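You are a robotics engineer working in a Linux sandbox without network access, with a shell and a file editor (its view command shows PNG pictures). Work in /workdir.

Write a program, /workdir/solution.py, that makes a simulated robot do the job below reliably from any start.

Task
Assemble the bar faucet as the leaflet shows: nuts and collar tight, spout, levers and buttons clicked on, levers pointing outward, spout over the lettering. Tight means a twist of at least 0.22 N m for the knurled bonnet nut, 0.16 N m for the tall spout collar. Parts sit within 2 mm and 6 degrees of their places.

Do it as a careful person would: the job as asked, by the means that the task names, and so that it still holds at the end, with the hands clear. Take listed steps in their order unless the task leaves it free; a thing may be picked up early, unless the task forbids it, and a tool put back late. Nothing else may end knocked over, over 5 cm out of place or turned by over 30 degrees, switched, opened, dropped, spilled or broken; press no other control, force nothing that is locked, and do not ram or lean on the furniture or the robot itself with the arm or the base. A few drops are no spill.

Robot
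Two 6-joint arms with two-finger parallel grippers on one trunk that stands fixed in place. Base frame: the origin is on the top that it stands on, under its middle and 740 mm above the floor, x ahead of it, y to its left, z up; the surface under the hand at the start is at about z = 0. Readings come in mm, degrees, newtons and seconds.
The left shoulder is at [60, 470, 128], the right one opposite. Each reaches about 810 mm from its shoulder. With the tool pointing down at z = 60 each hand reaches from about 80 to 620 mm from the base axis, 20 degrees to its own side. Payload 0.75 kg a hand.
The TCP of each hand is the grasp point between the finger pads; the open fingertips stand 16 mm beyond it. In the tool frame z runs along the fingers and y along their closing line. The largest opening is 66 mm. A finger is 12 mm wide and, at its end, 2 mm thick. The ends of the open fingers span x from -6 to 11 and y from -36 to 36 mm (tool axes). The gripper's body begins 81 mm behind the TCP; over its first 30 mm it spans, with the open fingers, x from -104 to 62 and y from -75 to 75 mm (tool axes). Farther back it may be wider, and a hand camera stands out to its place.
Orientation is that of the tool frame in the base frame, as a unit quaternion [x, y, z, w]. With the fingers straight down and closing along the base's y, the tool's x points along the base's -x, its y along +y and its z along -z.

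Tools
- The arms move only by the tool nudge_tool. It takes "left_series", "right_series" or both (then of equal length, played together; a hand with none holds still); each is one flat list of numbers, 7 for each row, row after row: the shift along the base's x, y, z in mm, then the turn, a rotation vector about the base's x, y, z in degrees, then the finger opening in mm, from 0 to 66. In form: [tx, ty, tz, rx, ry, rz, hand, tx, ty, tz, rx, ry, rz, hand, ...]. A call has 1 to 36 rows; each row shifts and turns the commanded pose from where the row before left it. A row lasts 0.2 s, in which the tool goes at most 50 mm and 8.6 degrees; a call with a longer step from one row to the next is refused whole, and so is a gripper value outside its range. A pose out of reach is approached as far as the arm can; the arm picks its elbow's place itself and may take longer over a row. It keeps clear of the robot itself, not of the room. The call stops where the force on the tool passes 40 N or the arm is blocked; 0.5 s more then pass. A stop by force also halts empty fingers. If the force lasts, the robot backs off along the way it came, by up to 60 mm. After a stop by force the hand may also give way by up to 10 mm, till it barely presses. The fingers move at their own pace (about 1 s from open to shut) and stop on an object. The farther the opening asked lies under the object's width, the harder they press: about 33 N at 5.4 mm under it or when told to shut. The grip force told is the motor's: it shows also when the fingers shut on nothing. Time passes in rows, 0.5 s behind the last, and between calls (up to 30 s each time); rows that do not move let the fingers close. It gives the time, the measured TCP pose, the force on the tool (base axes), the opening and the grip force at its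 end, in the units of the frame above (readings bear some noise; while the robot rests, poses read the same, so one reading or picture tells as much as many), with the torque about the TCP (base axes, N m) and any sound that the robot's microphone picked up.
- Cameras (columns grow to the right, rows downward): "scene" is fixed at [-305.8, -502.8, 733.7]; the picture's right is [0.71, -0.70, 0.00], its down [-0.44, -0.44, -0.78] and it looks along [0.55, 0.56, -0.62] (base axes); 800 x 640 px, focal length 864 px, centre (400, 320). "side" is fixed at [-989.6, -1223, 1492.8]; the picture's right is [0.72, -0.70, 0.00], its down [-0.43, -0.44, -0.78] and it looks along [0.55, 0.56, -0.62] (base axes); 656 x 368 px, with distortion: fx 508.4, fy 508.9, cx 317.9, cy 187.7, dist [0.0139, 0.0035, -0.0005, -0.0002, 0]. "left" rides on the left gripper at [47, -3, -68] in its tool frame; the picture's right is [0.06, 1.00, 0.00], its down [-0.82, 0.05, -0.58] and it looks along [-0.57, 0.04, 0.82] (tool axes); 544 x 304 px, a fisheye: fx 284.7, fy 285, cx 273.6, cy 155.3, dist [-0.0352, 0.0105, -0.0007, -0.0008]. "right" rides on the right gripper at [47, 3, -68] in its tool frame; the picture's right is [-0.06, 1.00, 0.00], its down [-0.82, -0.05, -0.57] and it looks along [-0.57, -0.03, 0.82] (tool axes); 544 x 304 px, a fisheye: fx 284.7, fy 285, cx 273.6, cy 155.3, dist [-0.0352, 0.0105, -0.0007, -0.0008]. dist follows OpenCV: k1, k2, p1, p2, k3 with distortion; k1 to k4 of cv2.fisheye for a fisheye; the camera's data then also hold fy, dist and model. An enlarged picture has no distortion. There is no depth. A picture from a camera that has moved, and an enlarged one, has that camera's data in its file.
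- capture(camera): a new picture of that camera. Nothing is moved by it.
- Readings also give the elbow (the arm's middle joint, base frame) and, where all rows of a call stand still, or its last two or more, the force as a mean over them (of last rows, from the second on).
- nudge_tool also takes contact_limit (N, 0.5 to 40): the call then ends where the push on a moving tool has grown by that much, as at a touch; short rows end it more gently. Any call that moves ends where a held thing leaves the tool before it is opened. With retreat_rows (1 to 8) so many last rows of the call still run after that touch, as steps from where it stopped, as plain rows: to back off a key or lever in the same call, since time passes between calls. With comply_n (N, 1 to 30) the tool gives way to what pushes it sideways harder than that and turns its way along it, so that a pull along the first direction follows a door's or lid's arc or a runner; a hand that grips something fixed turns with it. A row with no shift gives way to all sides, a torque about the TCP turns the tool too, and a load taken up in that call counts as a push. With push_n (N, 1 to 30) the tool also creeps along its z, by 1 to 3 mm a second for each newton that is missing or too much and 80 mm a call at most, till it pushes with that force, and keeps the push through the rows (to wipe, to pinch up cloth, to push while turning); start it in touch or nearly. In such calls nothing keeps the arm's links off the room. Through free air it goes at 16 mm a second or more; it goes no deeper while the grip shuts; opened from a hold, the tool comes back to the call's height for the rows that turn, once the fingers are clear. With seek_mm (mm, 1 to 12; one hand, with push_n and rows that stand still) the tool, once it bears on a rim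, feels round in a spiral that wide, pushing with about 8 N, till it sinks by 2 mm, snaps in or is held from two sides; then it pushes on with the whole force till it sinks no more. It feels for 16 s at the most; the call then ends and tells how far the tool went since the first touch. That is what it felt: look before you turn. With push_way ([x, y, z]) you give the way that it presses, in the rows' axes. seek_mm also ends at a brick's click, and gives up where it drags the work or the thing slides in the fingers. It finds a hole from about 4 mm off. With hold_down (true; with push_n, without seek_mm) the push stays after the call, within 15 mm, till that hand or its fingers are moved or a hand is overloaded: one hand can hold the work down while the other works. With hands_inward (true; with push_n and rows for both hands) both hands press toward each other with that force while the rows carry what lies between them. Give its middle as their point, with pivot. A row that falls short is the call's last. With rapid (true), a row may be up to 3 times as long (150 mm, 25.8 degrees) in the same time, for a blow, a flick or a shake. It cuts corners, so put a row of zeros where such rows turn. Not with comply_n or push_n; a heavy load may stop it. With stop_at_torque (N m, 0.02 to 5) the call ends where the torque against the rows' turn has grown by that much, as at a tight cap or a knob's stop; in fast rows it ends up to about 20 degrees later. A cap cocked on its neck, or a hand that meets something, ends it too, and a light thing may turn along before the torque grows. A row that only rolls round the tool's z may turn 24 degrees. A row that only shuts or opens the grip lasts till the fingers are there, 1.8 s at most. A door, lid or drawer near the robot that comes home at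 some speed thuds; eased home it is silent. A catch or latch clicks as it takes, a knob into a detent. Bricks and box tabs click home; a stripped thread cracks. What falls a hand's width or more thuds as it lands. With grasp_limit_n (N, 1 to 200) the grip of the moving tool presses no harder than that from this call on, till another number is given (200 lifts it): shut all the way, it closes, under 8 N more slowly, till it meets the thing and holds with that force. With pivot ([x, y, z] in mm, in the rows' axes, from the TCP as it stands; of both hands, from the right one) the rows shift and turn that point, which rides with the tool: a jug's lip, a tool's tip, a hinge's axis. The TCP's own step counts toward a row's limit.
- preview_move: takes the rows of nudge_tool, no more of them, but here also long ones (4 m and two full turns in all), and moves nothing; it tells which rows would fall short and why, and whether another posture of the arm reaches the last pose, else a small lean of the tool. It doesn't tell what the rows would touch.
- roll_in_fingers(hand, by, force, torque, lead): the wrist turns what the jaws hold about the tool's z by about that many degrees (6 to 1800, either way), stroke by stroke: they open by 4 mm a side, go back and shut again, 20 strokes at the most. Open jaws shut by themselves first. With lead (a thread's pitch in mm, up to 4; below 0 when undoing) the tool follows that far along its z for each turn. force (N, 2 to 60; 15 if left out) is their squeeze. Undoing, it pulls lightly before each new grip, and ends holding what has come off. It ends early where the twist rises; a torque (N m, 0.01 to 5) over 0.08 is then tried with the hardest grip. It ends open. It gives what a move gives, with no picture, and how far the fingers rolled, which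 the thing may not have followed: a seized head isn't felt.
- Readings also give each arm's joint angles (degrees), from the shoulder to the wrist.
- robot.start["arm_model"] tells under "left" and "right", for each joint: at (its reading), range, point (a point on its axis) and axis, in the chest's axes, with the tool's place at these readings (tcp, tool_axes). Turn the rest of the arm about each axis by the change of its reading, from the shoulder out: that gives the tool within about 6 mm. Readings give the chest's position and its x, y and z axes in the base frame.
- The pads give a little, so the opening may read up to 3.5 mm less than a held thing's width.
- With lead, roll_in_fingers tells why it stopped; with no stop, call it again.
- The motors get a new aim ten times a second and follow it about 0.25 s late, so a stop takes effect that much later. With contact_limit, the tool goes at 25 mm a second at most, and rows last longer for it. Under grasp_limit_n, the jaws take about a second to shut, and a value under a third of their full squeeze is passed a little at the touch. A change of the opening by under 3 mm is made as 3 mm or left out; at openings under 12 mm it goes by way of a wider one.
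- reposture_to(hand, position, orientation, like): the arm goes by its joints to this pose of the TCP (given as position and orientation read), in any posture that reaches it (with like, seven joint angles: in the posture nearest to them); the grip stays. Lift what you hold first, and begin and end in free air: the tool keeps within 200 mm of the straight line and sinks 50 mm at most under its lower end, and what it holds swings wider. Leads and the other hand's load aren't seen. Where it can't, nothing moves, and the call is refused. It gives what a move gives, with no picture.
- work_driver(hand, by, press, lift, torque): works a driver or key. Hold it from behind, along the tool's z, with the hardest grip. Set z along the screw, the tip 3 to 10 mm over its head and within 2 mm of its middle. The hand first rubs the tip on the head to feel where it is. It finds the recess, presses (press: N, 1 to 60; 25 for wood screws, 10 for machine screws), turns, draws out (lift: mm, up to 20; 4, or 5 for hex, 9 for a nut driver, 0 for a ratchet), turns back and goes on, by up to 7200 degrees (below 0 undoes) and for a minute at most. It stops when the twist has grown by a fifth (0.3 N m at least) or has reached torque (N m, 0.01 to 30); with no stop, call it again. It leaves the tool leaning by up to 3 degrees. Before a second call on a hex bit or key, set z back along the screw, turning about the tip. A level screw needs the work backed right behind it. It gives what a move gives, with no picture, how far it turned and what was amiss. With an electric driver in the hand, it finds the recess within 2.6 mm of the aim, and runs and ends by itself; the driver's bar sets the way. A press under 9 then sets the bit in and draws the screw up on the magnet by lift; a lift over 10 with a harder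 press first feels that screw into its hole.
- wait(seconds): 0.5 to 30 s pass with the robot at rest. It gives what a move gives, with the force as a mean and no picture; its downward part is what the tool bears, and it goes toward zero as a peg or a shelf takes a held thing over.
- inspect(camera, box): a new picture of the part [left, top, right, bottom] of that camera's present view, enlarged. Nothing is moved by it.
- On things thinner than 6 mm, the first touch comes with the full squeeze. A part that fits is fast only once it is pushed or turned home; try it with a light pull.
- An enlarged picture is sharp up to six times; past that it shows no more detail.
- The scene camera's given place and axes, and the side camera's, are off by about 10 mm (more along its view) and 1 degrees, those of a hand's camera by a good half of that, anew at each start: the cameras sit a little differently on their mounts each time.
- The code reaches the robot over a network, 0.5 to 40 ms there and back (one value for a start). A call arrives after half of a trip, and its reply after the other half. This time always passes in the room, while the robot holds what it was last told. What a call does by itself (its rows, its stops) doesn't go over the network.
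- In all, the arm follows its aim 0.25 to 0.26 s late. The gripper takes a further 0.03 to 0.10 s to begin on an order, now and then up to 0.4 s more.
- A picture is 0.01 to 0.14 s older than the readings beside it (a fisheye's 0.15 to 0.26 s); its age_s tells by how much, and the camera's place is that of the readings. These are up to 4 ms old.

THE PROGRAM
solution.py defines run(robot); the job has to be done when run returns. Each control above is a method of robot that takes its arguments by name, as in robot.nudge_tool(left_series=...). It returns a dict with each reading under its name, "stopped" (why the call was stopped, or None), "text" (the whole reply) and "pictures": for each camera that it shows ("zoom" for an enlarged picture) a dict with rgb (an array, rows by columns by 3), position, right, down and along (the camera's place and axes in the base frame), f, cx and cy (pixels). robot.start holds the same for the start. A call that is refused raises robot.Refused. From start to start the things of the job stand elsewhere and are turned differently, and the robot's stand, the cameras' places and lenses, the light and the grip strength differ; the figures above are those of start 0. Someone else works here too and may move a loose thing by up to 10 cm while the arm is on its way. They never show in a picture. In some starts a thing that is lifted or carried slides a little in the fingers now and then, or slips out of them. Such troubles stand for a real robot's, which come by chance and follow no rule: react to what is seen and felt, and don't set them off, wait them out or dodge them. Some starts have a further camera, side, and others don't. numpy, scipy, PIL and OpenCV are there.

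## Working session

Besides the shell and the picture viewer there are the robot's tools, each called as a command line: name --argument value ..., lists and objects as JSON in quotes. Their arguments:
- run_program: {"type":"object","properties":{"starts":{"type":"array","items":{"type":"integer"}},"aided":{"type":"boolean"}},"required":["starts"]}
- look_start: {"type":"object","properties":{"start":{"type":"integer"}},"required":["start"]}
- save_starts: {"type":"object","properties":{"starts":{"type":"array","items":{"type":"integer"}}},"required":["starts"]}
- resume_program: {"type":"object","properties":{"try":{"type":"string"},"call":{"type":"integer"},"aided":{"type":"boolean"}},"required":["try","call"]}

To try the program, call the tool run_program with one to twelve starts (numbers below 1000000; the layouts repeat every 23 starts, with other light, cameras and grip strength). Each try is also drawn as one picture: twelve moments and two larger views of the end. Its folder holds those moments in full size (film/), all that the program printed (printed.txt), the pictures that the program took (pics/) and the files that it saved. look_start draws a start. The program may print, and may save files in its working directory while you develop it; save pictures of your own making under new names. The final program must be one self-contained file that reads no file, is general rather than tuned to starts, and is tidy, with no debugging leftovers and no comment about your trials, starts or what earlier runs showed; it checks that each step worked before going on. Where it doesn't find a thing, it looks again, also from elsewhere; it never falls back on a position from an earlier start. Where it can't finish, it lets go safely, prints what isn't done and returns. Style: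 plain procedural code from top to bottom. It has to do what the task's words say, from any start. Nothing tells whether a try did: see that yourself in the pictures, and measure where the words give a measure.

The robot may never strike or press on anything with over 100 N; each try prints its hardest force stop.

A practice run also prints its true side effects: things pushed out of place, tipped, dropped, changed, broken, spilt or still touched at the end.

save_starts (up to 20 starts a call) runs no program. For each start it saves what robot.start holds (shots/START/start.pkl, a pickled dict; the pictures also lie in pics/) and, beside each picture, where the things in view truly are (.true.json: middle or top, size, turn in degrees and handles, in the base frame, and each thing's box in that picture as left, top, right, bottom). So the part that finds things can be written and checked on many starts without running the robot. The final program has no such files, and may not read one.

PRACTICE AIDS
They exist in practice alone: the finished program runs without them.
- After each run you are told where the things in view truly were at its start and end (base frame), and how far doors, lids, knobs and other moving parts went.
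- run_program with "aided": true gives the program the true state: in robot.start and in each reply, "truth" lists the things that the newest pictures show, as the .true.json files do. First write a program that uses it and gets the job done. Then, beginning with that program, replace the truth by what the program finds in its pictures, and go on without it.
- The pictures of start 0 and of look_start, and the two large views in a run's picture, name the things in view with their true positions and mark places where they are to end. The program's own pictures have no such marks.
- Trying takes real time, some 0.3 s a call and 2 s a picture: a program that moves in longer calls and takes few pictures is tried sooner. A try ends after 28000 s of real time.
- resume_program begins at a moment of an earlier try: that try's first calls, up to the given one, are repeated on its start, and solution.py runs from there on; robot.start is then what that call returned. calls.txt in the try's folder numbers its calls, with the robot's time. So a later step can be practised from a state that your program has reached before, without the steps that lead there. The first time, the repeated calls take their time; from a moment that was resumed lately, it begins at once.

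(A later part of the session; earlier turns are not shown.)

```bash
cd /workdir && ls && wc -l src/*.py && cat src/00_head.py src/10_geometry.py src/20_arm.py
```

```text
dev
lg
m0.png
m1.png
m2.png
mk
pics
runs
shots
solution.py
src
start0
tr
   24 src/00_head.py
   59 src/10_geometry.py
  225 src/20_arm.py
  305 src/30_vision.py
   35 src/40_models.py
   98 src/45_parts.py
  136 src/50_calibrate.py
  141 src/60_plan.py
  310 src/65_survey.py
  268 src/70_handle.py
  357 src/80_mount.py
  121 src/90_run.py
 2079 total
"""Assemble the bar faucet with two arms and their hand cameras.

Lengths are in millimetres. A pose is a 4 x 4 matrix in the base frame unless its name says otherwise.
"""
from itertools import product
from types import SimpleNamespace as Record

import cv2
import numpy as np
from scipy.spatial import cKDTree
from scipy.spatial.transform import Rotation

cv2.setNumThreads(1)
RANDOM = np.random.default_rng(0)
DEGREE = np.pi / 180
UP = np.array([0.0, 0.0, 1.0])
DOWN = np.diag([-1.0, 1.0, -1.0])


def need(condition, complaint):
    """Give up the step in hand unless the condition holds."""
    if not condition:
        raise RuntimeError(complaint)


# ---------------------------------------------------------------- geometry

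def turn(vector):
    return cv2.Rodrigues(np.asarray(vector, float))[0]


def turn_vector(rotation):
    return Rotation.from_matrix(rotation).as_rotvec()


def about(axis, degrees):
    return turn(np.eye(3)["xyz".index(axis)] * degrees * DEGREE)


def nearest_rotation(matrix):
    left, _, right = np.linalg.svd(matrix)
    return left @ right


def unit(vector):
    return vector / np.maximum(np.linalg.norm(vector, axis=-1, keepdims=True), 1e-9)


def pose(place=(0, 0, 0), rotation=np.eye(3)):
    result = np.eye(4)
    result[:3, :3], result[:3, 3] = rotation, place
    return result


def inverse(frame):
    return pose(-frame[:3, :3].T @ frame[:3, 3], frame[:3, :3].T)


def apply(frame, points):
    return np.asarray(points, float) @ frame[:3, :3].T + frame[:3, 3]


def raised(frame, height):
    return pose(UP * height) @ frame


def twisted(frame, twist):
    """The frame after a shift and a turn about its origin (six numbers, base axes)."""
    return pose(frame[:3, 3] + twist[:3], turn(twist[3:]) @ frame[:3, :3])


def twist_between(first, second):
    return np.r_[second[:3, 3] - first[:3, 3], turn_vector(second[:3, :3] @ first[:3, :3].T)]


def angle_between(first, second):
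    return np.arccos(np.clip(unit(first) @ unit(second), -1, 1)) / DEGREE


def spread(across, height, tilt, yaw):
    """Covariance of a twist, from its deviations in millimetres and degrees."""
    return np.diag(np.r_[across, across, height, np.array([tilt, tilt, yaw]) * DEGREE] ** 2)


# ---------------------------------------------------------------- arms

JOINTS = [0, 1, 3, 4, 5, 6]
WAIST, SHOULDER, ELBOW, WRIST = 0, 1, 2, 4
FRICTION = np.radians([0.14, 1.1, 0.33, 0.0, 0.17, 0.15])
STIFFNESS = np.array([0.8, 4.3, 4.0, 0.2, 0.63, 0.2]) / DEGREE
SAG = np.radians([0, 1.15, 0.65, 0, 0, 0])
WIDE_OPEN = 66.0


def make_arm(job, side):
    start = job.robot.start
    model = start["arm_model"][side]
    chest = np.round(start["chest position"])
    arm = Record(job=job, side=side, outward=1 if side == "left" else -1, opening=WIDE_OPEN, held=None, offsets=np.zeros(6), shift=np.zeros(3),
                 lag=np.zeros(6), table=np.zeros(3),
                 zero=np.radians(model["at"])[JOINTS],
                 limits=np.radians(np.array(model["range"])[JOINTS] + [4, -4]),
                 pivots=np.array(model["point"])[JOINTS] + chest,
                 axes=unit(np.array(model["axis"])[JOINTS]),
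                 home=pose(model["tcp"] + chest, nearest_rotation(np.transpose(model["tool_axes"]))))
    arm.limits[[WAIST, SHOULDER, ELBOW, WRIST], 0] = np.radians([-70, -40, 26, 12])
    arm.limits[WAIST, 1] = np.radians(130)
    read(arm, start)
    arm.given_mount = arm.mount = inverse(tool_pose(arm)) @ camera_pose(start["pictures"][side])
    arm.lens = make_view(arm, start["pictures"][side])
    return arm


def forward(arm, joints):
    """Tool pose, its Jacobian and the joints' pivots."""
    frame, axes, pivots = np.eye(4), [], []
    for axis, pivot, angle in zip(arm.axes, arm.pivots, joints - arm.zero):
        axes.append(frame[:3, :3] @ axis)
        pivots.append(apply(frame, pivot))
        rotation = turn(axis * angle)
        frame = frame @ pose(pivot - rotation @ pivot, rotation)
    tool, axes, pivots = frame @ arm.home, np.array(axes), np.array(pivots)
    return tool, np.hstack([np.cross(axes, tool[:3, 3] - pivots), axes]).T, pivots


def solve(arm, goal, joints):
    """Joint angles near the given ones that reach the goal, or None."""
    for _ in range(25):
        tool, jacobian, _ = forward(arm, joints)
        step = np.linalg.lstsq(jacobian, twist_between(tool, goal), rcond=None)[0]
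        size = abs(step).max()
        joints = joints + step * min(1, 0.4 / (size + 1e-9))
        if size < 1e-3:
            return joints
    return None


def joints_for(arm, goal):
    """True joint angles, elbow up and within their limits, that reach the goal, or None."""
    outward = goal[:3, 3] - arm.pivots[0]
    joints = np.radians([0, 10, 90, 0, 80, 0.0])
    joints[0] = np.arctan2(outward[1], outward[0]) * arm.axes[0, 2]
    tool, jacobian, _ = forward(arm, joints)
    joints[5] = twist_between(tool, goal)[3:] @ jacobian[3:, 5]
    joints = solve(arm, goal, joints)
    if joints is None:
        return None
    joints = (joints + np.pi) % (2 * np.pi) - np.pi
    low, high = arm.limits.T + arm.offsets
    return joints if (joints > low).all() and (joints < high).all() else None


def tool_pose(arm):
    return forward(arm, arm.joints + arm.offsets)[0]


def heading(arm):
    """The tool's yaw in degrees, as tool_rotation takes it."""
    return np.degrees(np.arctan2(*-tool_pose(arm)[1::-1, 0]))


def nearest_arm(job, place):
    return min(job.arms, key=lambda arm: np.linalg.norm((place - arm.pivots[0])[:2]))


def other_arm(arm):
    return next(other for other in arm.job.arms if other is not arm)


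def read(arm, reply):
    """Take the arm's joint angles, its grip and the torques on its joints from a reply."""
    joints = np.radians(reply[arm.side + "_joint angles"])[JOINTS]
    tool, jacobian, pivots = forward(arm, joints)
    rows = np.vstack([np.eye(6) / DEGREE, jacobian[:3]])
    miss = np.r_[np.zeros(6), reply[arm.side + "_position"] + arm.shift - tool[:3, 3]]
    arm.joints = joints + np.linalg.lstsq(rows, miss, rcond=None)[0]
    arm.width = reply[arm.side + "_width"]
    arm.squeeze = reply[arm.side + "_grasp_force"]
    moments = np.cross(pivots[WRIST] - pivots, reply[arm.side + "_ft_force"]) / 1000 + reply[arm.side + "_wrist_torque"]
    arm.torques = (jacobian[3:].T * moments).sum(1)


def call(job, control, **arguments):
    reply = getattr(job.robot, control)(**arguments)
    for arm in job.arms:
        read(arm, reply)
    job.snaps += "snap" in reply["text"] or "click" in reply["text"]
    return reply


def send(arm, rows, **options):
    """Play rows of shift and turn with the arm's present opening."""
    for first in range(0, len(rows), 36):
        series = [float(value) for row in rows[first:first + 36] for value in (*row, arm.opening)]
        reply = call(arm.job, "nudge_tool", **{arm.side + "_series": series}, **options)
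        if reply["stopped"]:
            break
    if arm.held and arm.width < KINDS[arm.held.kind].width - 6:
        lost, arm.held = arm.held, None
        arm.job.lost_at = arm.job.dropped_at = apply(tool_pose(arm), lost.in_hand[:3, 3])
        need(False, f"the {lost.kind} slipped out of the fingers")
    return reply


def rows_between(arm, commands):
    """Rows that take the arm's command through a series of joint angles."""
    tools, rows = [forward(arm, joints)[0] for joints in commands], []
    for first, second in zip(tools, tools[1:]):
        step = twist_between(first, second) / np.repeat([1, DEGREE], 3)
        count = int(max(np.linalg.norm(step[:3]) / 48, np.linalg.norm(step[3:]) / 8.4)) + 1
        rows += [step / count] * count
    return rows


def command(arm):
    """The joint angles that the motors aim at, reckoned from how the joints last moved and what they bear."""
    for joint, torques, slack in ((SHOULDER, (-23.5, -2, 3.8, 25), 0.6), (ELBOW, (-22, -1.8, 1.8, 22), 0.45)):
        felt = np.interp(arm.torques[joint], torques, FRICTION[joint] * np.array([1, 1, -1, -1]) + np.radians([5, 0, 0, -5]))
        if abs(felt - arm.lag[joint]) > slack * DEGREE:
            arm.lag[joint] = felt
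    return arm.joints + arm.lag - SAG


def follow(arm, path, rest=3):
    """Run through a path of true joint angles, adding what each joint's friction swallows where it turns back."""
    last, commands = arm.joints + arm.offsets, [command(arm)]
    for joints in path:
        arm.lag = np.where(abs(joints - last) > 0.02 * DEGREE, np.sign(joints - last) * FRICTION, arm.lag)
        last = joints
        commands.append(joints - arm.offsets + arm.lag - SAG)
    return send(arm, rows_between(arm, commands) + [np.zeros(6)] * rest)


def bear_down(arm, force):
    """Set the motors' aims so that the fingertips press straight down with this force; none takes the load off."""
    tool, jacobian, _ = forward(arm, arm.joints + arm.offsets)
    torques = -force / 1000 * (jacobian[2] + np.cross(jacobian[3:].T, 12 * tool[:3, 2])[:, 2])
    start, arm.lag = command(arm), torques / STIFFNESS + np.clip(torques / 0.5, -1, 1) * FRICTION
    return send(arm, rows_between(arm, np.linspace(start, arm.joints + arm.lag - SAG, 5)) + [np.zeros(6)] * 2)


def roll(arm, degrees, step, **options):
    """Turn the tool about its own z, clockwise as seen from behind it."""
    count = int(abs(degrees) / step) + 1
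    row = np.r_[0, 0, 0, forward(arm, command(arm))[0][:3, 2] * degrees / count]
    return send(arm, [row] * count + [np.zeros(6)] * 2, **options)


def straight_path(arm, start, end, speed=36.0):
    """Joint angles that take the tool along a straight line, at up to so many millimetres a row."""
    here, there = (forward(arm, joints)[0][:3, 3] for joints in (start, end))
    count = int(1.4 * max(np.linalg.norm(there - here) / speed, abs(end - start).max() / (8 * DEGREE))) + 1
    path = []
    for share in (1 - np.cos(np.arange(1, count + 1) * np.pi / count)) / 2:
        blend = start + share * (end - start)
        joints = solve(arm, pose(here + share * (there - here), forward(arm, blend)[0][:3, :3]), blend)
        path.append(np.clip(blend if joints is None else joints, *(arm.limits.T + arm.offsets)))
    return path


def move(arm, goal, speed=36.0):
    end = joints_for(arm, goal)
    need(end is not None, f"the {arm.side} arm cannot reach there")
    return follow(arm, straight_path(arm, arm.joints + arm.offsets, end, speed))


def miss(arm, goal, tip):
    """How far a point of the tool is from where it is to be."""
    return apply(goal, tip) - apply(tool_pose(arm), tip)


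def inch(arm, goal, tip):
    """One short, exact step for a point of the tool; the sticky shoulder is spared where a slight lean will do."""
    joints = arm.joints + arm.offsets
    tool, jacobian, _ = forward(arm, joints)
    jacobian[:3] += np.cross(jacobian[3:].T, tool[:3, :3] @ tip).T
    error = twist_between(tool @ pose(tip), goal @ pose(tip))
    step = np.linalg.solve(jacobian, error)
    sliding = step[SHOULDER] > 0 and arm.lag[SHOULDER] > 0.7 * DEGREE
    if not sliding and abs(step[SHOULDER]) < 1.2 * DEGREE:
        jacobian[:, SHOULDER] = 0
        weights = np.diag([1, 1, 1, 10, 10, 10.0])
        step = np.linalg.lstsq(weights @ jacobian, weights @ error, rcond=None)[0]
    count = int(np.linalg.norm(error[:3]) / 5) + 1
    return follow(arm, [joints + step * (row + 1) / count for row in range(count)], rest=1)


def lower(arm, goal, tip, tolerance=1.0, back=UP):
    """Come down to the goal from the given side in ever shorter steps, correcting sideways at each."""
    for _ in range(10):
        error = miss(arm, goal, tip)
        gap = -error @ back
        if gap < 1.2 and np.linalg.norm(error + gap * back) < tolerance:
            return True
        left = 0.4 * gap - 1 if gap > 5 else min(gap, 0)
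        if inch(arm, pose(back * left) @ goal, tip)["stopped"]:
            break
    return False


def set_fingers(arm, opening, **options):
    arm.opening = min(opening, WIDE_OPEN)
    return send(arm, [np.zeros(6)] * 2, **options)


def camera_pose(picture):
    return pose(picture["position"], nearest_rotation(np.transpose([picture[key] for key in ("right", "down", "along")])))
```

```bash
cd /workdir && cat src/70_handle.py
```

```text
# ---------------------------------------------------------------- picking up and setting down

STEEPEST = 58


def in_axes(rotation, covariance):
    both = np.kron(np.eye(2), rotation)
    return both @ covariance @ both.T


def sight_part(arm, part, covariance, earlier=()):
    """Look at a loose part and correct its pose; gives the picture."""
    view = look(arm, middle_of(part), KINDS[part.kind].reach + 22)
    found = fit([view], MODELS[part.kind], part.pose, covariance, 5, 0.45)
    if found is None or found.score < 0.3:
        lose(arm.job, part, f"the {part.kind} is no longer there")
    part.pose = refine([*earlier, view], MODELS[part.kind], found.pose, part.pose, covariance).pose
    return view


def examine(arm, part):
    """Look at a loose part from close by, from two sides where it may be leaning, and at what lies around it."""
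    job, reach = arm.job, KINDS[part.kind].reach
    make_way_for(arm)
    arm.opening = WIDE_OPEN
    travel(arm, viewpoint(arm, middle_of(part), 145 + reach))
    if part.kind == "spout":
        view = sight_part(arm, part, spread(5, 2, 3, 5))
    else:
        view = look(arm, middle_of(part), reach + 32)
        found = identify(job, view, part.pose[:3, 3], part)
        forget(job, part)
        if found:
            note(job, found)
        if not found or (found.kind, found.colour) != (part.kind, part.colour):
            lose(job, part, f"the {part.kind} is no longer there")
        part = found
    scan(arm)
    weed(job)
    if not on_level_ground(job, part):
        travel(arm, viewpoint(arm, middle_of(part), 145 + reach, heading(arm) + 120))
        sight, doubt = unit(part.pose[:3, 3] - view.pose[:3, 3]), spread(0.7, 0.7, 6, 5)
        doubt[:3, :3] += 7 ** 2 * np.outer(sight, sight)
        sight_part(arm, part, doubt, [view])
    return part


def fit_held(views, part, tool, slack):
    """Find a held part in pictures: nearly as it lay in the fingers, or else slid and swung between them. Gives its pose."""
    guess, best, clearest = tool @ part.in_hand, None, 0
    for slide, swing, tries in ((2.5, 6, 6), (6, 20, 16)):
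        doubt = in_axes(tool[:3, :3], np.diag(np.r_[slide, slack, slide, np.radians([1, swing, 2])] ** 2))
        doubt[3:, 3:] += np.outer(guess[:3, 2], guess[:3, 2]) * (swing * DEGREE) ** 2 * (part.kind == "spout")
        found = fit(views, MODELS[part.kind], guess, doubt, tries)
        if found and (found.score - 0.25) * found.count ** 0.5 > clearest:
            best, clearest = found.pose, (found.score - 0.19) * found.count ** 0.5
            if found.score > 0.45:
                break
    return best


def sight_held(arm):
    """Look how a part lies between the fingers; tells whether it was seen. The spout is too near the lens for that."""
    part = arm.held
    if part.kind == "spout":
        return False
    view = look(arm, apply(tool_pose(arm), part.in_hand[:3, 3]), KINDS[part.kind].reach + 22)
    found = fit_held([view], part, view.tool, 0.5)
    if found is not None:
        part.in_hand = inverse(view.tool) @ found
    return found is not None


def ease(arm, tree, goal, hand, offset):
    """The cost of going to a tool pose from some way off; infinite where there is no room."""
    room, height = room_at(arm, tree, goal, hand)
    if room > 2 and height > 1.5:
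        room = min(room, room_at(arm, tree, pose(offset) @ goal, hand)[0], 22)
        if room > 2:
            joints = joints_for(arm, pose(offset) @ goal) / DEGREE
            stretch = np.interp(joints[ELBOW], (26, 38, 50), (120, 3, 0))
            return 150 / room + 0.04 * abs(joints[5]) + 0.05 * abs(joints[3]) + stretch
    return np.inf


def way_in(part, goal):
    """From where the hand comes to grip a part: from above, but to the spout from under its arch."""
    return -60 * goal[:3, 2] if part.kind == "spout" else 38 * UP


def grip_ways(kind_name, up):
    """The yaws of the grips on a part that has this side up, and their pitches, each with the height at which it is pinched."""
    spec, level = KINDS[kind_name], np.degrees(np.arctan2(up[1], up[0])) + np.array([0, 180])
    yaws, pitches, hold = spec.yaws, spec.pitches, spec.hold
    if spec.yaws is ANY_WAY and up[2] < np.cos(10 * DEGREE):
        yaws, pitches = level, sorted({*pitches, *range(-180, 180, 15)})
    elif kind_name == "lever" and up[2] < -0.7:
        yaws, pitches, hold = (-40, 40, 140, 220), (135, -135), 9
    elif kind_name == "lever" and up[2] < 0.7:
        yaws, pitches, hold = level, (40, -40, 50, -50), 9
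    if kind_name == "cartridge":
        # Slanted fingers have to pass its flange.
        return yaws, [(pitch, np.interp(abs(pitch), (0, 30, 65, 90), (hold, 2, 2.5, 5.5))) for pitch in pitches if abs(pitch) <= 90]
    return yaws, [(pitch, hold * np.clip(2 * np.cos(pitch * DEGREE), -1, 1)) for pitch in pitches]


def grips(arm, part, frame, spare=20):
    """The grips that the arm has room for on a part that lies so, best first: tool poses in the part's axes.
    The fingers open by so much more than the part's width, and by less where it is tight."""
    spec, up = KINDS[part.kind], frame[2, :3]
    opening = min(spec.width + spare, WIDE_OPEN)
    tree, hand = obstacles(arm.job, but=part), hand_balls(opening)
    choices, own = [], cKDTree(SKINS[part.kind])
    for yaw, (pitch, hold), shift in product(*grip_ways(part.kind, up), spec.shifts):
        grip = pose((0, shift, hold), about("z", yaw) @ about("y", pitch) @ DOWN) @ pose(-spec.pinch)
        tips = apply(frame @ grip, hand[hand[:, 2] > 0, :3])
        grip = pose(up * np.clip(2.5 - (tips[:, 2] - floor_at(arm.job, tips)).min(), 0, 2.5)) @ grip
        steepness = angle_between(-grip[:3, 2], up)
        if steepness < STEEPEST and (own.query(apply(grip, HAND_BALLS[:, :3]))[0] > HAND_BALLS[:, 3] + 8).all():
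            cost = ease(arm, tree, frame @ grip, hand, way_in(part, frame @ grip)) + 0.5 * abs(pitch) + 0.2 * steepness
            cost += 0.015 * shift ** 2 + 40 * (abs(pitch) > STEEPEST) + (20 - spare)
            cost += 30 * sum(abs(twist_between(tried, frame @ grip) * np.repeat([1, 40], 3)).max() < 15 for tried in arm.job.tried_grips)
            choices.append(Record(cost=cost, pose=grip, slant=abs(pitch), opening=opening))
    choices = sorted((choice for choice in choices if choice.cost < np.inf), key=lambda choice: choice.cost)
    return choices if choices or spare < 20 else grips(arm, part, frame, 9)


def ways_down(arm, tree, frame, yaws, part, in_hand, over):
    """The costs and yaws at which a part, held so, can be brought down to the frame, best first."""
    hand = hand_balls(KINDS[part.kind].width + 12)
    return sorted((ease(arm, tree, twisted(frame, np.eye(6)[5] * yaw * DEGREE) @ inverse(in_hand), hand, UP * over), yaw) for yaw in yaws)


def take_hold(arm, part, grip):
    """Come at a part, correcting its pose twice on the way, and shut the fingers on it."""
    spec, offset = KINDS[part.kind], way_in(part, part.pose @ grip.pose)
    arm.opening = grip.opening
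    arm.job.tried_grips.append(part.pose @ grip.pose)
    travel(arm, pose(offset) @ part.pose @ grip.pose)
    first = sight_part(arm, part, spread(3, 1.5, 1.5, 3))
    lower(arm, pose(unit(offset) * (min(spec.half - spec.hold, 8) + 8)) @ part.pose @ grip.pose, spec.pinch, 2.5, unit(offset))
    sight_part(arm, part, spread(1.5, 1.2, 1.5, 2), [first])
    lower(arm, part.pose @ grip.pose, spec.pinch, 1.3, unit(offset))
    need(np.linalg.norm(miss(arm, part.pose @ grip.pose, spec.pinch)) < 5, f"the fingers cannot get at the {part.kind}")
    set_fingers(arm, 0, grasp_limit_n=spec.squeeze)
    part.home, part.in_hand = part.pose, inverse(tool_pose(arm)) @ part.pose
    part.in_hand[1, 3] -= apply(part.in_hand, apply(grip.pose, spec.pinch))[1]
    if abs(arm.width - spec.width + 1) > 4:
        lose(arm.job, part, f"the fingers missed the {part.kind}")
    forget(arm.job, part)
    arm.held = part


def lift(arm):
    """Lift a part that was just gripped; a standing spout is drawn out along its stem."""
    if arm.held.kind == "spout" and arm.held.pose[2, 2] > 0.9:
        move(arm, pose(arm.held.pose[:3, 2] * 60) @ tool_pose(arm), 8)
    else:
        rise(arm, 35)
    sight_held(arm)


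def draw_back(arm, distance):
    """Draw the empty hand back along its fingers."""
    goal = tool_pose(arm) @ pose((0, 0, -distance))
    if joints_for(arm, goal) is None:
        rise(arm, distance)
    else:
        move(arm, goal, 15)


def let_go(arm):
    part, arm.held = arm.held, None
    set_fingers(arm, arm.width + 13)
    if part.kind == "spout":
        draw_back(arm, 60)
    else:
        rise(arm, 60)


def free_place(arm, part, in_hand, reachers):
    """A pose on the bare table, within the reach of these arms, where a part held so can be stood upright
    or else be laid ready for that; or None."""
    job, spec, rest = arm.job, KINDS[part.kind], np.eye(3)
    stands = angle_between(in_hand[:3, 2], -UP) < STEEPEST
    if not stands:
        rest = DOWN @ in_hand[:3, :3]
        lean = np.degrees(np.arctan2(rest[0, 2], rest[2, 2]))
        rest = about("y", np.copysign(90, lean) - lean) @ rest
    tree, height = obstacles(job, but=part), -surface(MODELS[part.kind], pose(rotation=rest))[:, 2].min()
    if height > spec.reach:
        return None
    places = np.array([(x, y, height) for x in range(110, 460, 15) for y in range(-300, 301, 15)], float)
    room = tree.query(places)[0] - spec.reach
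    for step in ring(spec.reach + 15, 0, count=8)[:, :3]:
        room -= 100 * (floor_at(job, places + step) > 0)
    span = np.max([np.hypot(*(places - other.pivots[0])[:, :2].T) for other in reachers], 0)
    merit = np.minimum(room, 55) - 0.5 * np.maximum(span - 500, 0) - 0.03 * np.linalg.norm(places - job.body[:3, 3], axis=1)
    for index in np.argsort(-merit)[:60:4]:
        for cost, yaw in ways_down(arm, tree, pose(places[index], rest), ANY_WAY[::2], part, in_hand, 30)[:8]:
            place = pose(places[index], about("z", yaw) @ rest)
            if cost < 30 and room[index] > 15 and (stands or any(
                    then.slant < STEEPEST and then.cost < 55 for then in grips(arm, part, place))):
                return place
    return None


def set_down(arm, place):
    part, over = arm.held, 65 if arm.held.kind == "spout" else 28
    travel(arm, raised(place @ inverse(part.in_hand), over))
    sight_held(arm)
    lower(arm, raised(place @ inverse(part.in_hand), over - 18), part.in_hand[:3, 3], 1.5)
    lower(arm, raised(place @ inverse(part.in_hand), -0.5), part.in_hand[:3, 3], 4)
    part.pose = pose((*apply(tool_pose(arm), part.in_hand[:3, 3])[:2], place[2, 3]), place[:3, :3])
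    let_go(arm)
    arm.job.loose.append(part)


def mounting_way(arm, spot, part, in_hand):
    """The cost and the yaw of mounting a part that is held so."""
    tree, frame = obstacles(arm.job, but=part, port=spot.y), arm.job.body @ pose((0, spot.y, spot.release))
    return ways_down(arm, tree, frame, spot.yaws, part, in_hand, spot.entry - spot.release + 22)[0]


def handover_place(arm, part, in_hand, spot):
    """Where to stand a part so that the arm nearest to its spot can grip it anew; or None."""
    return free_place(arm, part, in_hand, [arm, nearest_arm(arm.job, apply(arm.job.body, (0, spot.y, 0)))])


def plan_for(job, part, spot, arms):
    """An arm and a grip with which the part can be mounted, or else also a place to stand it for a better grip; or None."""
    options = sorted(((grip, arm) for arm in arms for grip in grips(arm, part, part.pose)), key=lambda option: option[0].cost)
    direct = [Record(cost=grip.cost + mounting_way(arm, spot, part, inverse(grip.pose))[0], arm=arm, grip=grip, place=None)
              for grip, arm in [option for option in options if option[0].slant <= KINDS[part.kind].slant][:14]]
    direct = min((plan for plan in direct if plan.cost < np.inf), key=lambda plan: plan.cost, default=None)
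    if part.kind == "spout" or direct and direct.cost < 90:
        return direct
    for grip, arm in options[:6]:
        place = handover_place(arm, part, inverse(grip.pose), spot)
        if place is not None:
            return Record(arm=arm, grip=grip, place=place)
    return direct


def fetch(job, spot):
    """Get the part for a spot into a hand that can mount it."""
    for _ in range(5):
        parts = find(job, spot)
        for part in parts:
            plan = plan_for(job, part, spot, job.arms)
            if plan:
                break
        arm = plan.arm if plan else nearest_arm(job, middle_of(part))
        part = examine(arm, part)
        plan = plan_for(job, part, spot, [arm]) or plan_for(job, part, spot, job.arms)
        if not plan:
            lose(job, part, f"there is no room to grip the {part.kind}")
        if plan.arm is not arm:
            continue
        take_hold(arm, part, plan.grip)
        lift(arm)
        if plan.place is None and part.kind != "spout" and mounting_way(arm, spot, part, part.in_hand)[0] > 110:
            plan.place = handover_place(arm, part, part.in_hand, spot)
        if plan.place is None:
            return arm
        set_down(arm, plan.place)
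    need(False, f"the {spot.kind} could not be brought into reach")
```

```bash
cd /workdir && cat src/80_mount.py src/90_run.py
```

```text
# ---------------------------------------------------------------- mounting

THREAD_PITCH = 1.5
THREAD_TURN = 1080
# The twist to be read at the wrist: what the task asks for, the wrist's own friction and a margin.
TIGHT = {"nut": 0.38, "collar": 0.32}
FINGERTIP = np.array([3.5, 0, 15])
NUT_PINCH = np.array([0.5, 0, 12])


def assembly(job, but=None):
    return joined([BARE_BODY] + [placed(MODELS[spot.kind], spot.seat) for spot in job.steps
                                 if spot.on and spot is not but and spot.kind != "seal"])


def fit_body(job, view, guess, doubts=(spread(2, 1, 0.2, 1), spread(8, 1, 0.2, 3))):
    """The pose in which a picture shows the tap body with all that is on it, or None."""
    for doubt in doubts:
        found = fit([view], assembly(job), guess, doubt, 3, 0.45)
        if found and found.score > 0.38 and (found.score - 0.2) * found.count ** 0.5 > 2.4 and abs(found.pose[2, 3] - PORT_TOP) < 3:
            return found.pose
    return None


def mask_held(view, part):
    """Blank out what a held part hides; the cover's holes can be seen through."""
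    frame, blank = view.tool @ part.in_hand, np.zeros_like(view.mask)
    hides = blank.copy()
    for solid in MODELS[part.kind].rods:
        cover(hides, project(view, surface(make_model([np.zeros((0, 6))], [rod(solid.start, solid.end, solid.radius + 2)]), frame)))
    if part.kind == "cover":
        for port in (-1, 0, 1):
            top, bottom = (cover(blank.copy(), project(view, apply(frame, ring(13.6, z, port * PORT_SPACING)[:, :3]))) for z in (8, -8))
            hides &= ~(top & bottom)
    view.mask |= hides


def sight_body(arm):
    job = arm.job
    for _ in range(2):
        view = look(arm, apply(job.body, (0, 0, -10)), 120)
        if arm.held:
            mask_held(view, arm.held)
        body = fit_body(job, view, job.body)
        if body is not None:
            job.body = body
            return
    need(False, "the tap body is not where it was")


def sight_through_cover(arm):
    """Correct the body's pose by the little of it that shows around the held cover and through its holes."""
    view = look(arm, apply(arm.job.body, (0, 0, -10)), 120)
    mask_held(view, arm.held)
    found = fit([view], BARE_BODY, arm.job.body, spread(1.5, 0.5, 0.1, 0.5), 3)
    if found and found.score > 0.35 and found.count > 40:
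        arm.job.body = found.pose


def regain_body(arm):
    """Look for the tap body from above: where it was, or else wherever its light block shows."""
    job, views = arm.job, []
    make_way_for(arm)
    arm.opening = WIDE_OPEN
    for yaw in RANDOM.uniform(-60, 60) + np.array([0, 90, -90, 180]):
        travel(arm, viewpoint(arm, apply(job.body, (0, 0, -20)), 280, yaw))
        views.append(look(arm))
        guess = job.body
        if len(views) > 2:
            free = floor_at(job, np.insert(CELLS, 2, 0, 2).reshape(-1, 3), body=False).reshape(CELLS.shape[:2]) == 0
            lightness = np.clip(mosaic(views, PORT_TOP + BLOCK_TOP)[..., 1], 0, 0.35) * free
            lightness *= np.linalg.norm(CELLS - job.body[:2, 3], axis=2) < 240
            guess = raised(best_rectangle(lightness, BLOCK_HALF, 12, range(-60, 61, 2)), PORT_TOP)
        body = fit_body(job, look(arm, apply(guess, (0, 0, -10)), 140), guess, [spread(7, 1, 0.2, 3)])
        if body is not None:
            job.body = body
            return
    need(False, "the tap body was not found")


def held_at(arm):
    """The held part's pose in the tap body's axes."""
    return inverse(arm.job.body) @ tool_pose(arm) @ arm.held.in_hand


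def goal_at(arm, spot, height):
    """The tool pose that holds the part over its spot at this height."""
    return arm.job.body @ pose((0, spot.y, height), spot.seat[:3, :3]) @ inverse(arm.held.in_hand)


def foot(part):
    return apply(part.in_hand, (0, 0, -KINDS[part.kind].half))


def aim_at(arm, spot):
    """Choose how the held part is to be turned on its spot."""
    cost, yaw = mounting_way(arm, spot, arm.held, arm.held.in_hand)
    need(cost < np.inf, f"there is no room to mount the {spot.kind} as it is held")
    spot.seat = pose((0, spot.y, spot.release if spot.kind in TIGHT else spot.height), about("z", yaw))


def watch_spout(arm):
    """Look from the other hand, from two sides, how the held spout hangs over the tap body; tells whether it was seen."""
    job, viewer, views = arm.job, other_arm(arm), []
    place = apply(job.body, (-15, 0, 75))
    for yaw, lean in sorted(((30, 30), (-120, 20)), key=lambda way: abs(way[0] * viewer.outward - heading(viewer))):
        travel(viewer, vantage(viewer, place, 300, yaw * viewer.outward, lean))
        views.append(look(viewer, place, 150))
        body = fit_body(job, views[-1], job.body)
        if body is None:
            return False
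        views[-1].pose = job.body @ inverse(body) @ views[-1].pose
    found = fit_held(views, arm.held, tool_pose(arm), 1.5)
    if found is not None:
        arm.held.in_hand = inverse(tool_pose(arm)) @ found
    return found is not None


def sight_load(arm):
    need((watch_spout if arm.held.kind == "spout" else sight_held)(arm), f"the {arm.held.kind} is not seen between the fingers")


def bring_over(arm, spot):
    """Carry the held part to just over its spot, looking at both on the way down."""
    make_way_for(arm)
    travel(arm, goal_at(arm, spot, spot.entry + 22))
    if spot.kind != "cover":
        sight_body(arm)
    sight_load(arm)
    lower(arm, goal_at(arm, spot, spot.entry + 9), foot(arm.held), 2.5)
    sight_load(arm)
    if spot.kind == "cover":
        sight_through_cover(arm)
    lower(arm, goal_at(arm, spot, spot.entry + 3), foot(arm.held), 0.8)


def sink(arm, spot, step=7):
    """Go down in short steps till the part is where it is let go or is held up; tells whether it has gone on."""
    tips = apply(inverse(arm.held.in_hand), FINGERTIP + [[-5, 0, 0], [5, 0, 0]])[:, 2].min()
    release, now, stalls = max(spot.release, spot.rim - tips), held_at(arm)[2, 3], 0
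    while now > release + 1 and stalls < 2:
        aim = max(release, now - step)
        inch(arm, goal_at(arm, spot, aim), foot(arm.held))
        before, now = now, held_at(arm)[2, 3]
        stalls = stalls + 1 if before - now < 0.25 * (before - aim) else 0
    centred = np.hypot(*miss(arm, goal_at(arm, spot, now), foot(arm.held))[:2]) < 1
    return now < min(spot.release + 4, spot.entry - 1) or now < release + 1 and centred


def put_on(arm, spot):
    """Lower the held part onto its spot and let go; where it catches, lift it and aim anew."""
    job = arm.job
    spot.snaps, spot.turned = job.snaps, 0
    aim_at(arm, spot)
    if spot.kind == "cover":
        travel(arm, pose(job.body[:3, 0] * -65) @ goal_at(arm, spot, spot.entry + 45))
        sight_body(arm)
    for _ in range(3):
        bring_over(arm, spot)
        if sink(arm, spot):
            return leave_on(arm, spot)
        rise(arm, spot.entry + 22 - held_at(arm)[2, 3])
        sight_load(arm)
        aim_at(arm, spot)
    need(False, f"the {spot.kind} does not go on")


def leave_on(arm, spot):
    """Let go of a part on its spot; the spout is pushed home first."""
    if spot.kind == "spout":
        press_home(arm, spot)
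    spot.on = True
    let_go(arm)


def take_again(job, spot, seen):
    """Grip a part where it is seen on its spot; gives the arm."""
    part, spot.on = make_part(spot.kind, job.body @ seen, spot.colour), False
    options = [(grip, arm) for arm in job.arms for grip in grips(arm, part, part.pose) if grip.slant <= KINDS[spot.kind].slant]
    spot.on = True
    need(options, f"there is no room to grip the {spot.kind}")
    grip, arm = min(options, key=lambda option: option[0].cost)
    make_way_for(arm)
    take_hold(arm, part, grip)
    part.home = None
    return arm


def put_on_anew(arm, spot):
    spot.on = False
    lift(arm)
    put_on(arm, spot)


def turn_straight(arm, spot):
    """Turn a held lever or spout the right way on its spot."""
    arm.held.fitted = True
    move(arm, goal_at(arm, spot, held_at(arm)[2, 3]), 5)
    inch(arm, goal_at(arm, spot, held_at(arm)[2, 3]), foot(arm.held))
    leave_on(arm, spot)


def stand_over(job, spot, tip, height, opening):
    """Bring a point of the nearer hand, fingers down, to this height on a spot's axis; gives the arm."""
    arm = nearest_arm(job, apply(job.body, (0, spot.y, 0)))
    make_way_for(arm)
    tree, hand = obstacles(job, port=spot.y), hand_balls(opening)

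    def goal(yaw, over):
        return pose(apply(job.body, (0, spot.y, height + over)), about("z", yaw) @ DOWN) @ pose(-tip)

    yaw = min(range(-180, 180, 15), key=lambda yaw: ease(arm, tree, goal(yaw, 0), hand, UP * 45) + 0.02 * abs(yaw - heading(arm)))
    arm.opening = opening
    travel(arm, goal(yaw, 45))
    sight_body(arm)
    lower(arm, goal(yaw, 0), tip, 1.5)
    return arm


def wound(arm):
    """How far the wrist has rolled clockwise, in degrees."""
    return arm.joints[5] / DEGREE * np.sign(arm.axes[5] @ arm.home[:3, 2])


def twist(arm):
    """The torque with which the wrist turns its load clockwise."""
    return -arm.torques[5] * np.sign(arm.axes[5] @ arm.home[:3, 2])


def regrip(arm, spot):
    """Wind the wrist back with the fingers open and take hold of the nut or the collar."""
    spec = KINDS[spot.kind]
    roll(arm, -160 - wound(arm), 22)
    sight_body(arm)
    for _ in range(4):
        goal = pose(apply(arm.job.body @ spot.seat, (0, 0, spec.hold)), about("z", heading(arm)) @ DOWN) @ pose(-NUT_PINCH)
        error = miss(arm, goal, NUT_PINCH)
        if np.hypot(*error[:2]) < 1 and abs(error[2]) < 3 and angle_between(tool_pose(arm)[:3, 2], -UP) < 1.2:
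            break
        inch(arm, goal, NUT_PINCH)
    set_fingers(arm, 0, grasp_limit_n=200)
    need(abs(arm.width - spec.width + 1) < 3, f"the fingers missed the {spot.kind}")


def stroke(arm, spot):
    """Turn the nut or the collar as far as the wrist goes, slowly near its seat; tells whether it came tight."""
    start, stopped, target, tight = wound(arm), False, TIGHT[spot.kind], False
    if spot.turned < THREAD_TURN - 70:
        stopped = roll(arm, min(165 - start, THREAD_TURN - 60 - spot.turned), 12, stop_at_torque=0.2)["stopped"]
    if not stopped and wound(arm) < 130:
        stopped = roll(arm, 135 - wound(arm), 3, stop_at_torque=0.1)["stopped"]
    if stopped:
        bear_down(arm, 10)
        count = 0
        while count < 2 and wound(arm) < 166 and twist(arm) < target + 0.2:
            roll(arm, 1.2, 8)
            count = count + 1 if twist(arm) > target else 0
        tight = twist(arm) > target
        roll(arm, -1, 8)
    spot.turned += wound(arm) - start
    spot.seat[2, 3] = spot.height + THREAD_PITCH * max(THREAD_TURN - spot.turned, 0) / 360
    return tight


def screw_down(job, spot):
    """Turn a nut or the collar down its thread, stroke by stroke, and then tight; the hand leans on it to keep the body still."""
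    spec = KINDS[spot.kind]
    arm = stand_over(job, spot, NUT_PINCH, spot.seat[2, 3] + spec.hold, spec.width + 13)
    for _ in range(7):
        regrip(arm, spot)
        bear_down(arm, 10)
        tight = stroke(arm, spot)
        bear_down(arm, 0)
        set_fingers(arm, spec.width + 13)
        if tight:
            break
    rise(arm, 60)
    need(tight, f"the {spot.kind} does not come tight")
    spot.fast, spot.seat[2, 3] = True, spot.height
    return arm


def press_home(arm, spot):
    """Push down ever harder till the part is heard to snap in."""
    for force in (10, 15, 20, 24, 27, 27):
        if arm.job.snaps == spot.snaps:
            bear_down(arm, force)
    bear_down(arm, 0)
    spot.fast = arm.job.snaps > spot.snaps


def click_on(job, spot):
    """Press a lever or a button home with the shut fingertips; on a lever they bear in its hollow."""
    arm = stand_over(job, spot, FINGERTIP, spot.height + (10 if spot.kind == "lever" else 7), 0)
    press_home(arm, spot)
    rise(arm, 60)
    set_fingers(arm, WIDE_OPEN)
    return arm


def check_seal(arm, spot):
    """A seal shows black in its bore, and the rim of its hole tells how deep it lies."""
    job = arm.job
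    view = look(arm, apply(job.body, (0, spot.y, -8)), 25)
    eye = apply(inverse(job.body), view.pose[:3, 3]) - [0, spot.y, 0]
    away = np.degrees(np.arctan2(-eye[1], -eye[0]))
    top = ring(5.5, spot.height + 5.3, spot.y, arc=(away - 90, away + 90))
    if tint_shares(view, apply(job.body, top[:, :3]))["black"] < 0.5:
        return None
    hole = make_model([ring(3, 5.3, count=20)])
    guesses = [job.body @ pose((0, spot.y, height)) for height in np.arange(spot.height, 7, 3)]
    fits = [refine([view], hole, guess, guess, spread(0.4, 1.5, 0.5, 0.1)) for guess in guesses]
    merits = [found.merit if found else 0 for found in fits]
    if max(merits[2:]) > max(*merits[:2], 35):
        rise(stand_over(job, spot, FINGERTIP, -4, 0), 60)
        need(False, "the seal had to be pushed down")
    return spot.seat


def check_part(arm, spot):
    """The pose, in the body's axes, in which a part shows on its spot or askew over it; or None."""
    job, spec = arm.job, KINDS[spot.kind]
    seat = job.body @ spot.seat
    others = placed(assembly(job, but=spot), inverse(spot.seat)).rods
    model = make_model([MODELS[spot.kind].edges], MODELS[spot.kind].rods + [rod(r.start, r.end, r.radius, False) for r in others])
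    view = look(arm, apply(seat, spec.middle), spec.reach + 25)
    found = fit([view], model, seat, spread(0.7, 2, 1, 4), 4, 0.5)
    if not found or found.score < 0.38:
        found = fit([view], model, raised(seat, (spot.entry - spot.height) / 2), spread(4, 12, 8, 15), 16, 0.55)
        if not found or evidence(view, model, found.pose) < 1.7:
            return None
    seen = inverse(job.body) @ found.pose
    return seen if seen[2, 3] > spot.height - 2.8 else None


def seated(spot, seen):
    if seen is None:
        return False
    shift = seen[:3, 3] - spot.seat[:3, 3]
    return np.hypot(*shift[:2]) < 2.5 and abs(shift[2]) < 4 and angle_between(seen[:3, 2], UP) < 5


def check(job, spot, arm):
    """Look at the part on a spot from where the given hand is, and from new sides unless it looks right; gives its pose or None."""
    place, yaw = apply(job.body @ spot.seat, KINDS[spot.kind].middle), RANDOM.uniform(-30, 30)
    for side in (None, -50, 50)[arm is None or spot.kind in ("cover", "spout"):]:
        if side is not None:
            arm = arm or nearest_arm(job, place)
            make_way_for(arm)
            arm.opening = WIDE_OPEN
            travel(arm, viewpoint(arm, place, 140 + KINDS[spot.kind].reach, yaw + side))
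        sight_body(arm)
        seen = check_seal(arm, spot) if spot.kind == "seal" else check_part(arm, spot)
        if seated(spot, seen):
            break
    return seen

# ---------------------------------------------------------------- the job

ATTEMPTS = 12


def set_up(job):
    """Calibrate both arms on the tap body, and survey the table."""
    seen = []
    for arm in job.arms:
        make_way_for(arm)
        seen.append(calibrate(arm))
    agreed = np.mean(seen, 0)
    job.body = body_at(*agreed)
    for arm, body in zip(job.arms, seen):
        rebase(arm, body, agreed)
    survey(job)


def carry_out(job, spot):
    """Put a part on its spot, set it straight and make it fast, looking at it after each of these."""
    arm = next((arm for arm in job.arms if arm.held), None)
    if not spot.on:
        arm = arm or fetch(job, spot)
        put_on(arm, spot)
    for _ in range(6):
        seen = check(job, spot, arm)
        askew = seated(spot, seen) and spot.kind in ("lever", "spout") and angle_between(seen[:3, 0], spot.seat[:3, 0]) > 3.5
        if spot.fast and not askew or seated(spot, seen) and spot.kind in ("cover", "seal", "cartridge"):
            return
        if seen is None:
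            spot.on, job.lost_at = False, apply(job.body, spot.seat[:3, 3])
            need(False, f"the {spot.kind} is not on its spot")
        if not seated(spot, seen):
            arm = take_again(job, spot, seen)
            put_on_anew(arm, spot)
        elif askew or spot.kind == "spout":
            arm = take_again(job, spot, seen)
            turn_straight(arm, spot)
        else:
            arm = screw_down(job, spot) if spot.kind in TIGHT else click_on(job, spot)
    need(False, f"the {spot.kind} does not come home")


def free_hand(arm):
    """Take a hand up and out of the work; only a loose part comes along."""
    if arm.held and arm.held.fitted:
        arm.held = None
    if tool_pose(arm)[2, 3] > 200:
        return
    if arm.held:
        rise(arm, 60)
    else:
        if arm.opening < arm.width - 3:
            set_fingers(arm, arm.width + 13)
        draw_back(arm, 55)


def put_away(arm):
    """Set down what a hand holds: where it was picked up, or else on the bare table."""
    part, place = arm.held, arm.held.home
    make_way_for(arm)
    sight_held(arm)
    if place is None or part.kind != "spout" and ways_down(arm, obstacles(arm.job), place, [0], part, part.in_hand, 30)[0][0] == np.inf:
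        place = free_place(arm, part, part.in_hand, [arm])
    need(place is not None or part.home is not None, f"there is no room to set down the {part.kind}")
    set_down(arm, part.home if place is None else place)


def recover(job, spot):
    """After a mishap: free the hands, find the tap body again and set down what is held, but for the spout."""
    if job.dropped_at is not None and spot.seat is not None:
        spot.on |= np.hypot(*(job.dropped_at - apply(job.body, spot.seat[:3, 3]))[:2]) < 20
    job.dropped_at = None
    for arm in job.arms:
        free_hand(arm)
    regain_body(min(job.arms, key=lambda arm: (arm.held is not None, np.linalg.norm(tool_pose(arm)[:3, 3] - job.body[:3, 3]))))
    for arm in job.arms:
        if arm.held and arm.held.kind != "spout":
            put_away(arm)


def finish(job):
    """Leave both hands empty, open and clear of the work."""
    for arm in job.arms:
        free_hand(arm)
        if arm.held:
            put_away(arm)
        park(arm)
        set_fingers(arm, WIDE_OPEN)


def succeeds(action, *arguments):
    try:
        action(*arguments)
    except Exception as trouble:
        print(f"Trouble: {trouble}")
        return False
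    return True


def assemble(job):
    """Take the leaflet's steps in their order, as far as they succeed."""
    for spot in job.steps:
        for _ in range(ATTEMPTS):
            spot.done = spot.done or succeeds(carry_out, job, spot)
            if not spot.done:
                any(succeeds(recover, job, spot) for _ in range(3))
        if not spot.done:
            return


def run(robot):
    job = Record(robot=robot, steps=leaflet_steps(), body=body_at(290, 0, 0), wall=NEAREST_WALL, loose=[], slabs=[], fixtures=[],
                 tried_grips=[], lost_at=None, dropped_at=None, snaps=0, surveys=0)
    job.arms = [make_arm(job, side) for side in ("left", "right")]
    if any(succeeds(set_up, job) for _ in range(2)):
        assemble(job)
    any(succeeds(finish, job) for _ in range(3))
    undone = [spot.name for spot in job.steps if not spot.done]
    print("Not done: " + ", ".join(undone) + "." if undone else "The faucet is assembled.")
```

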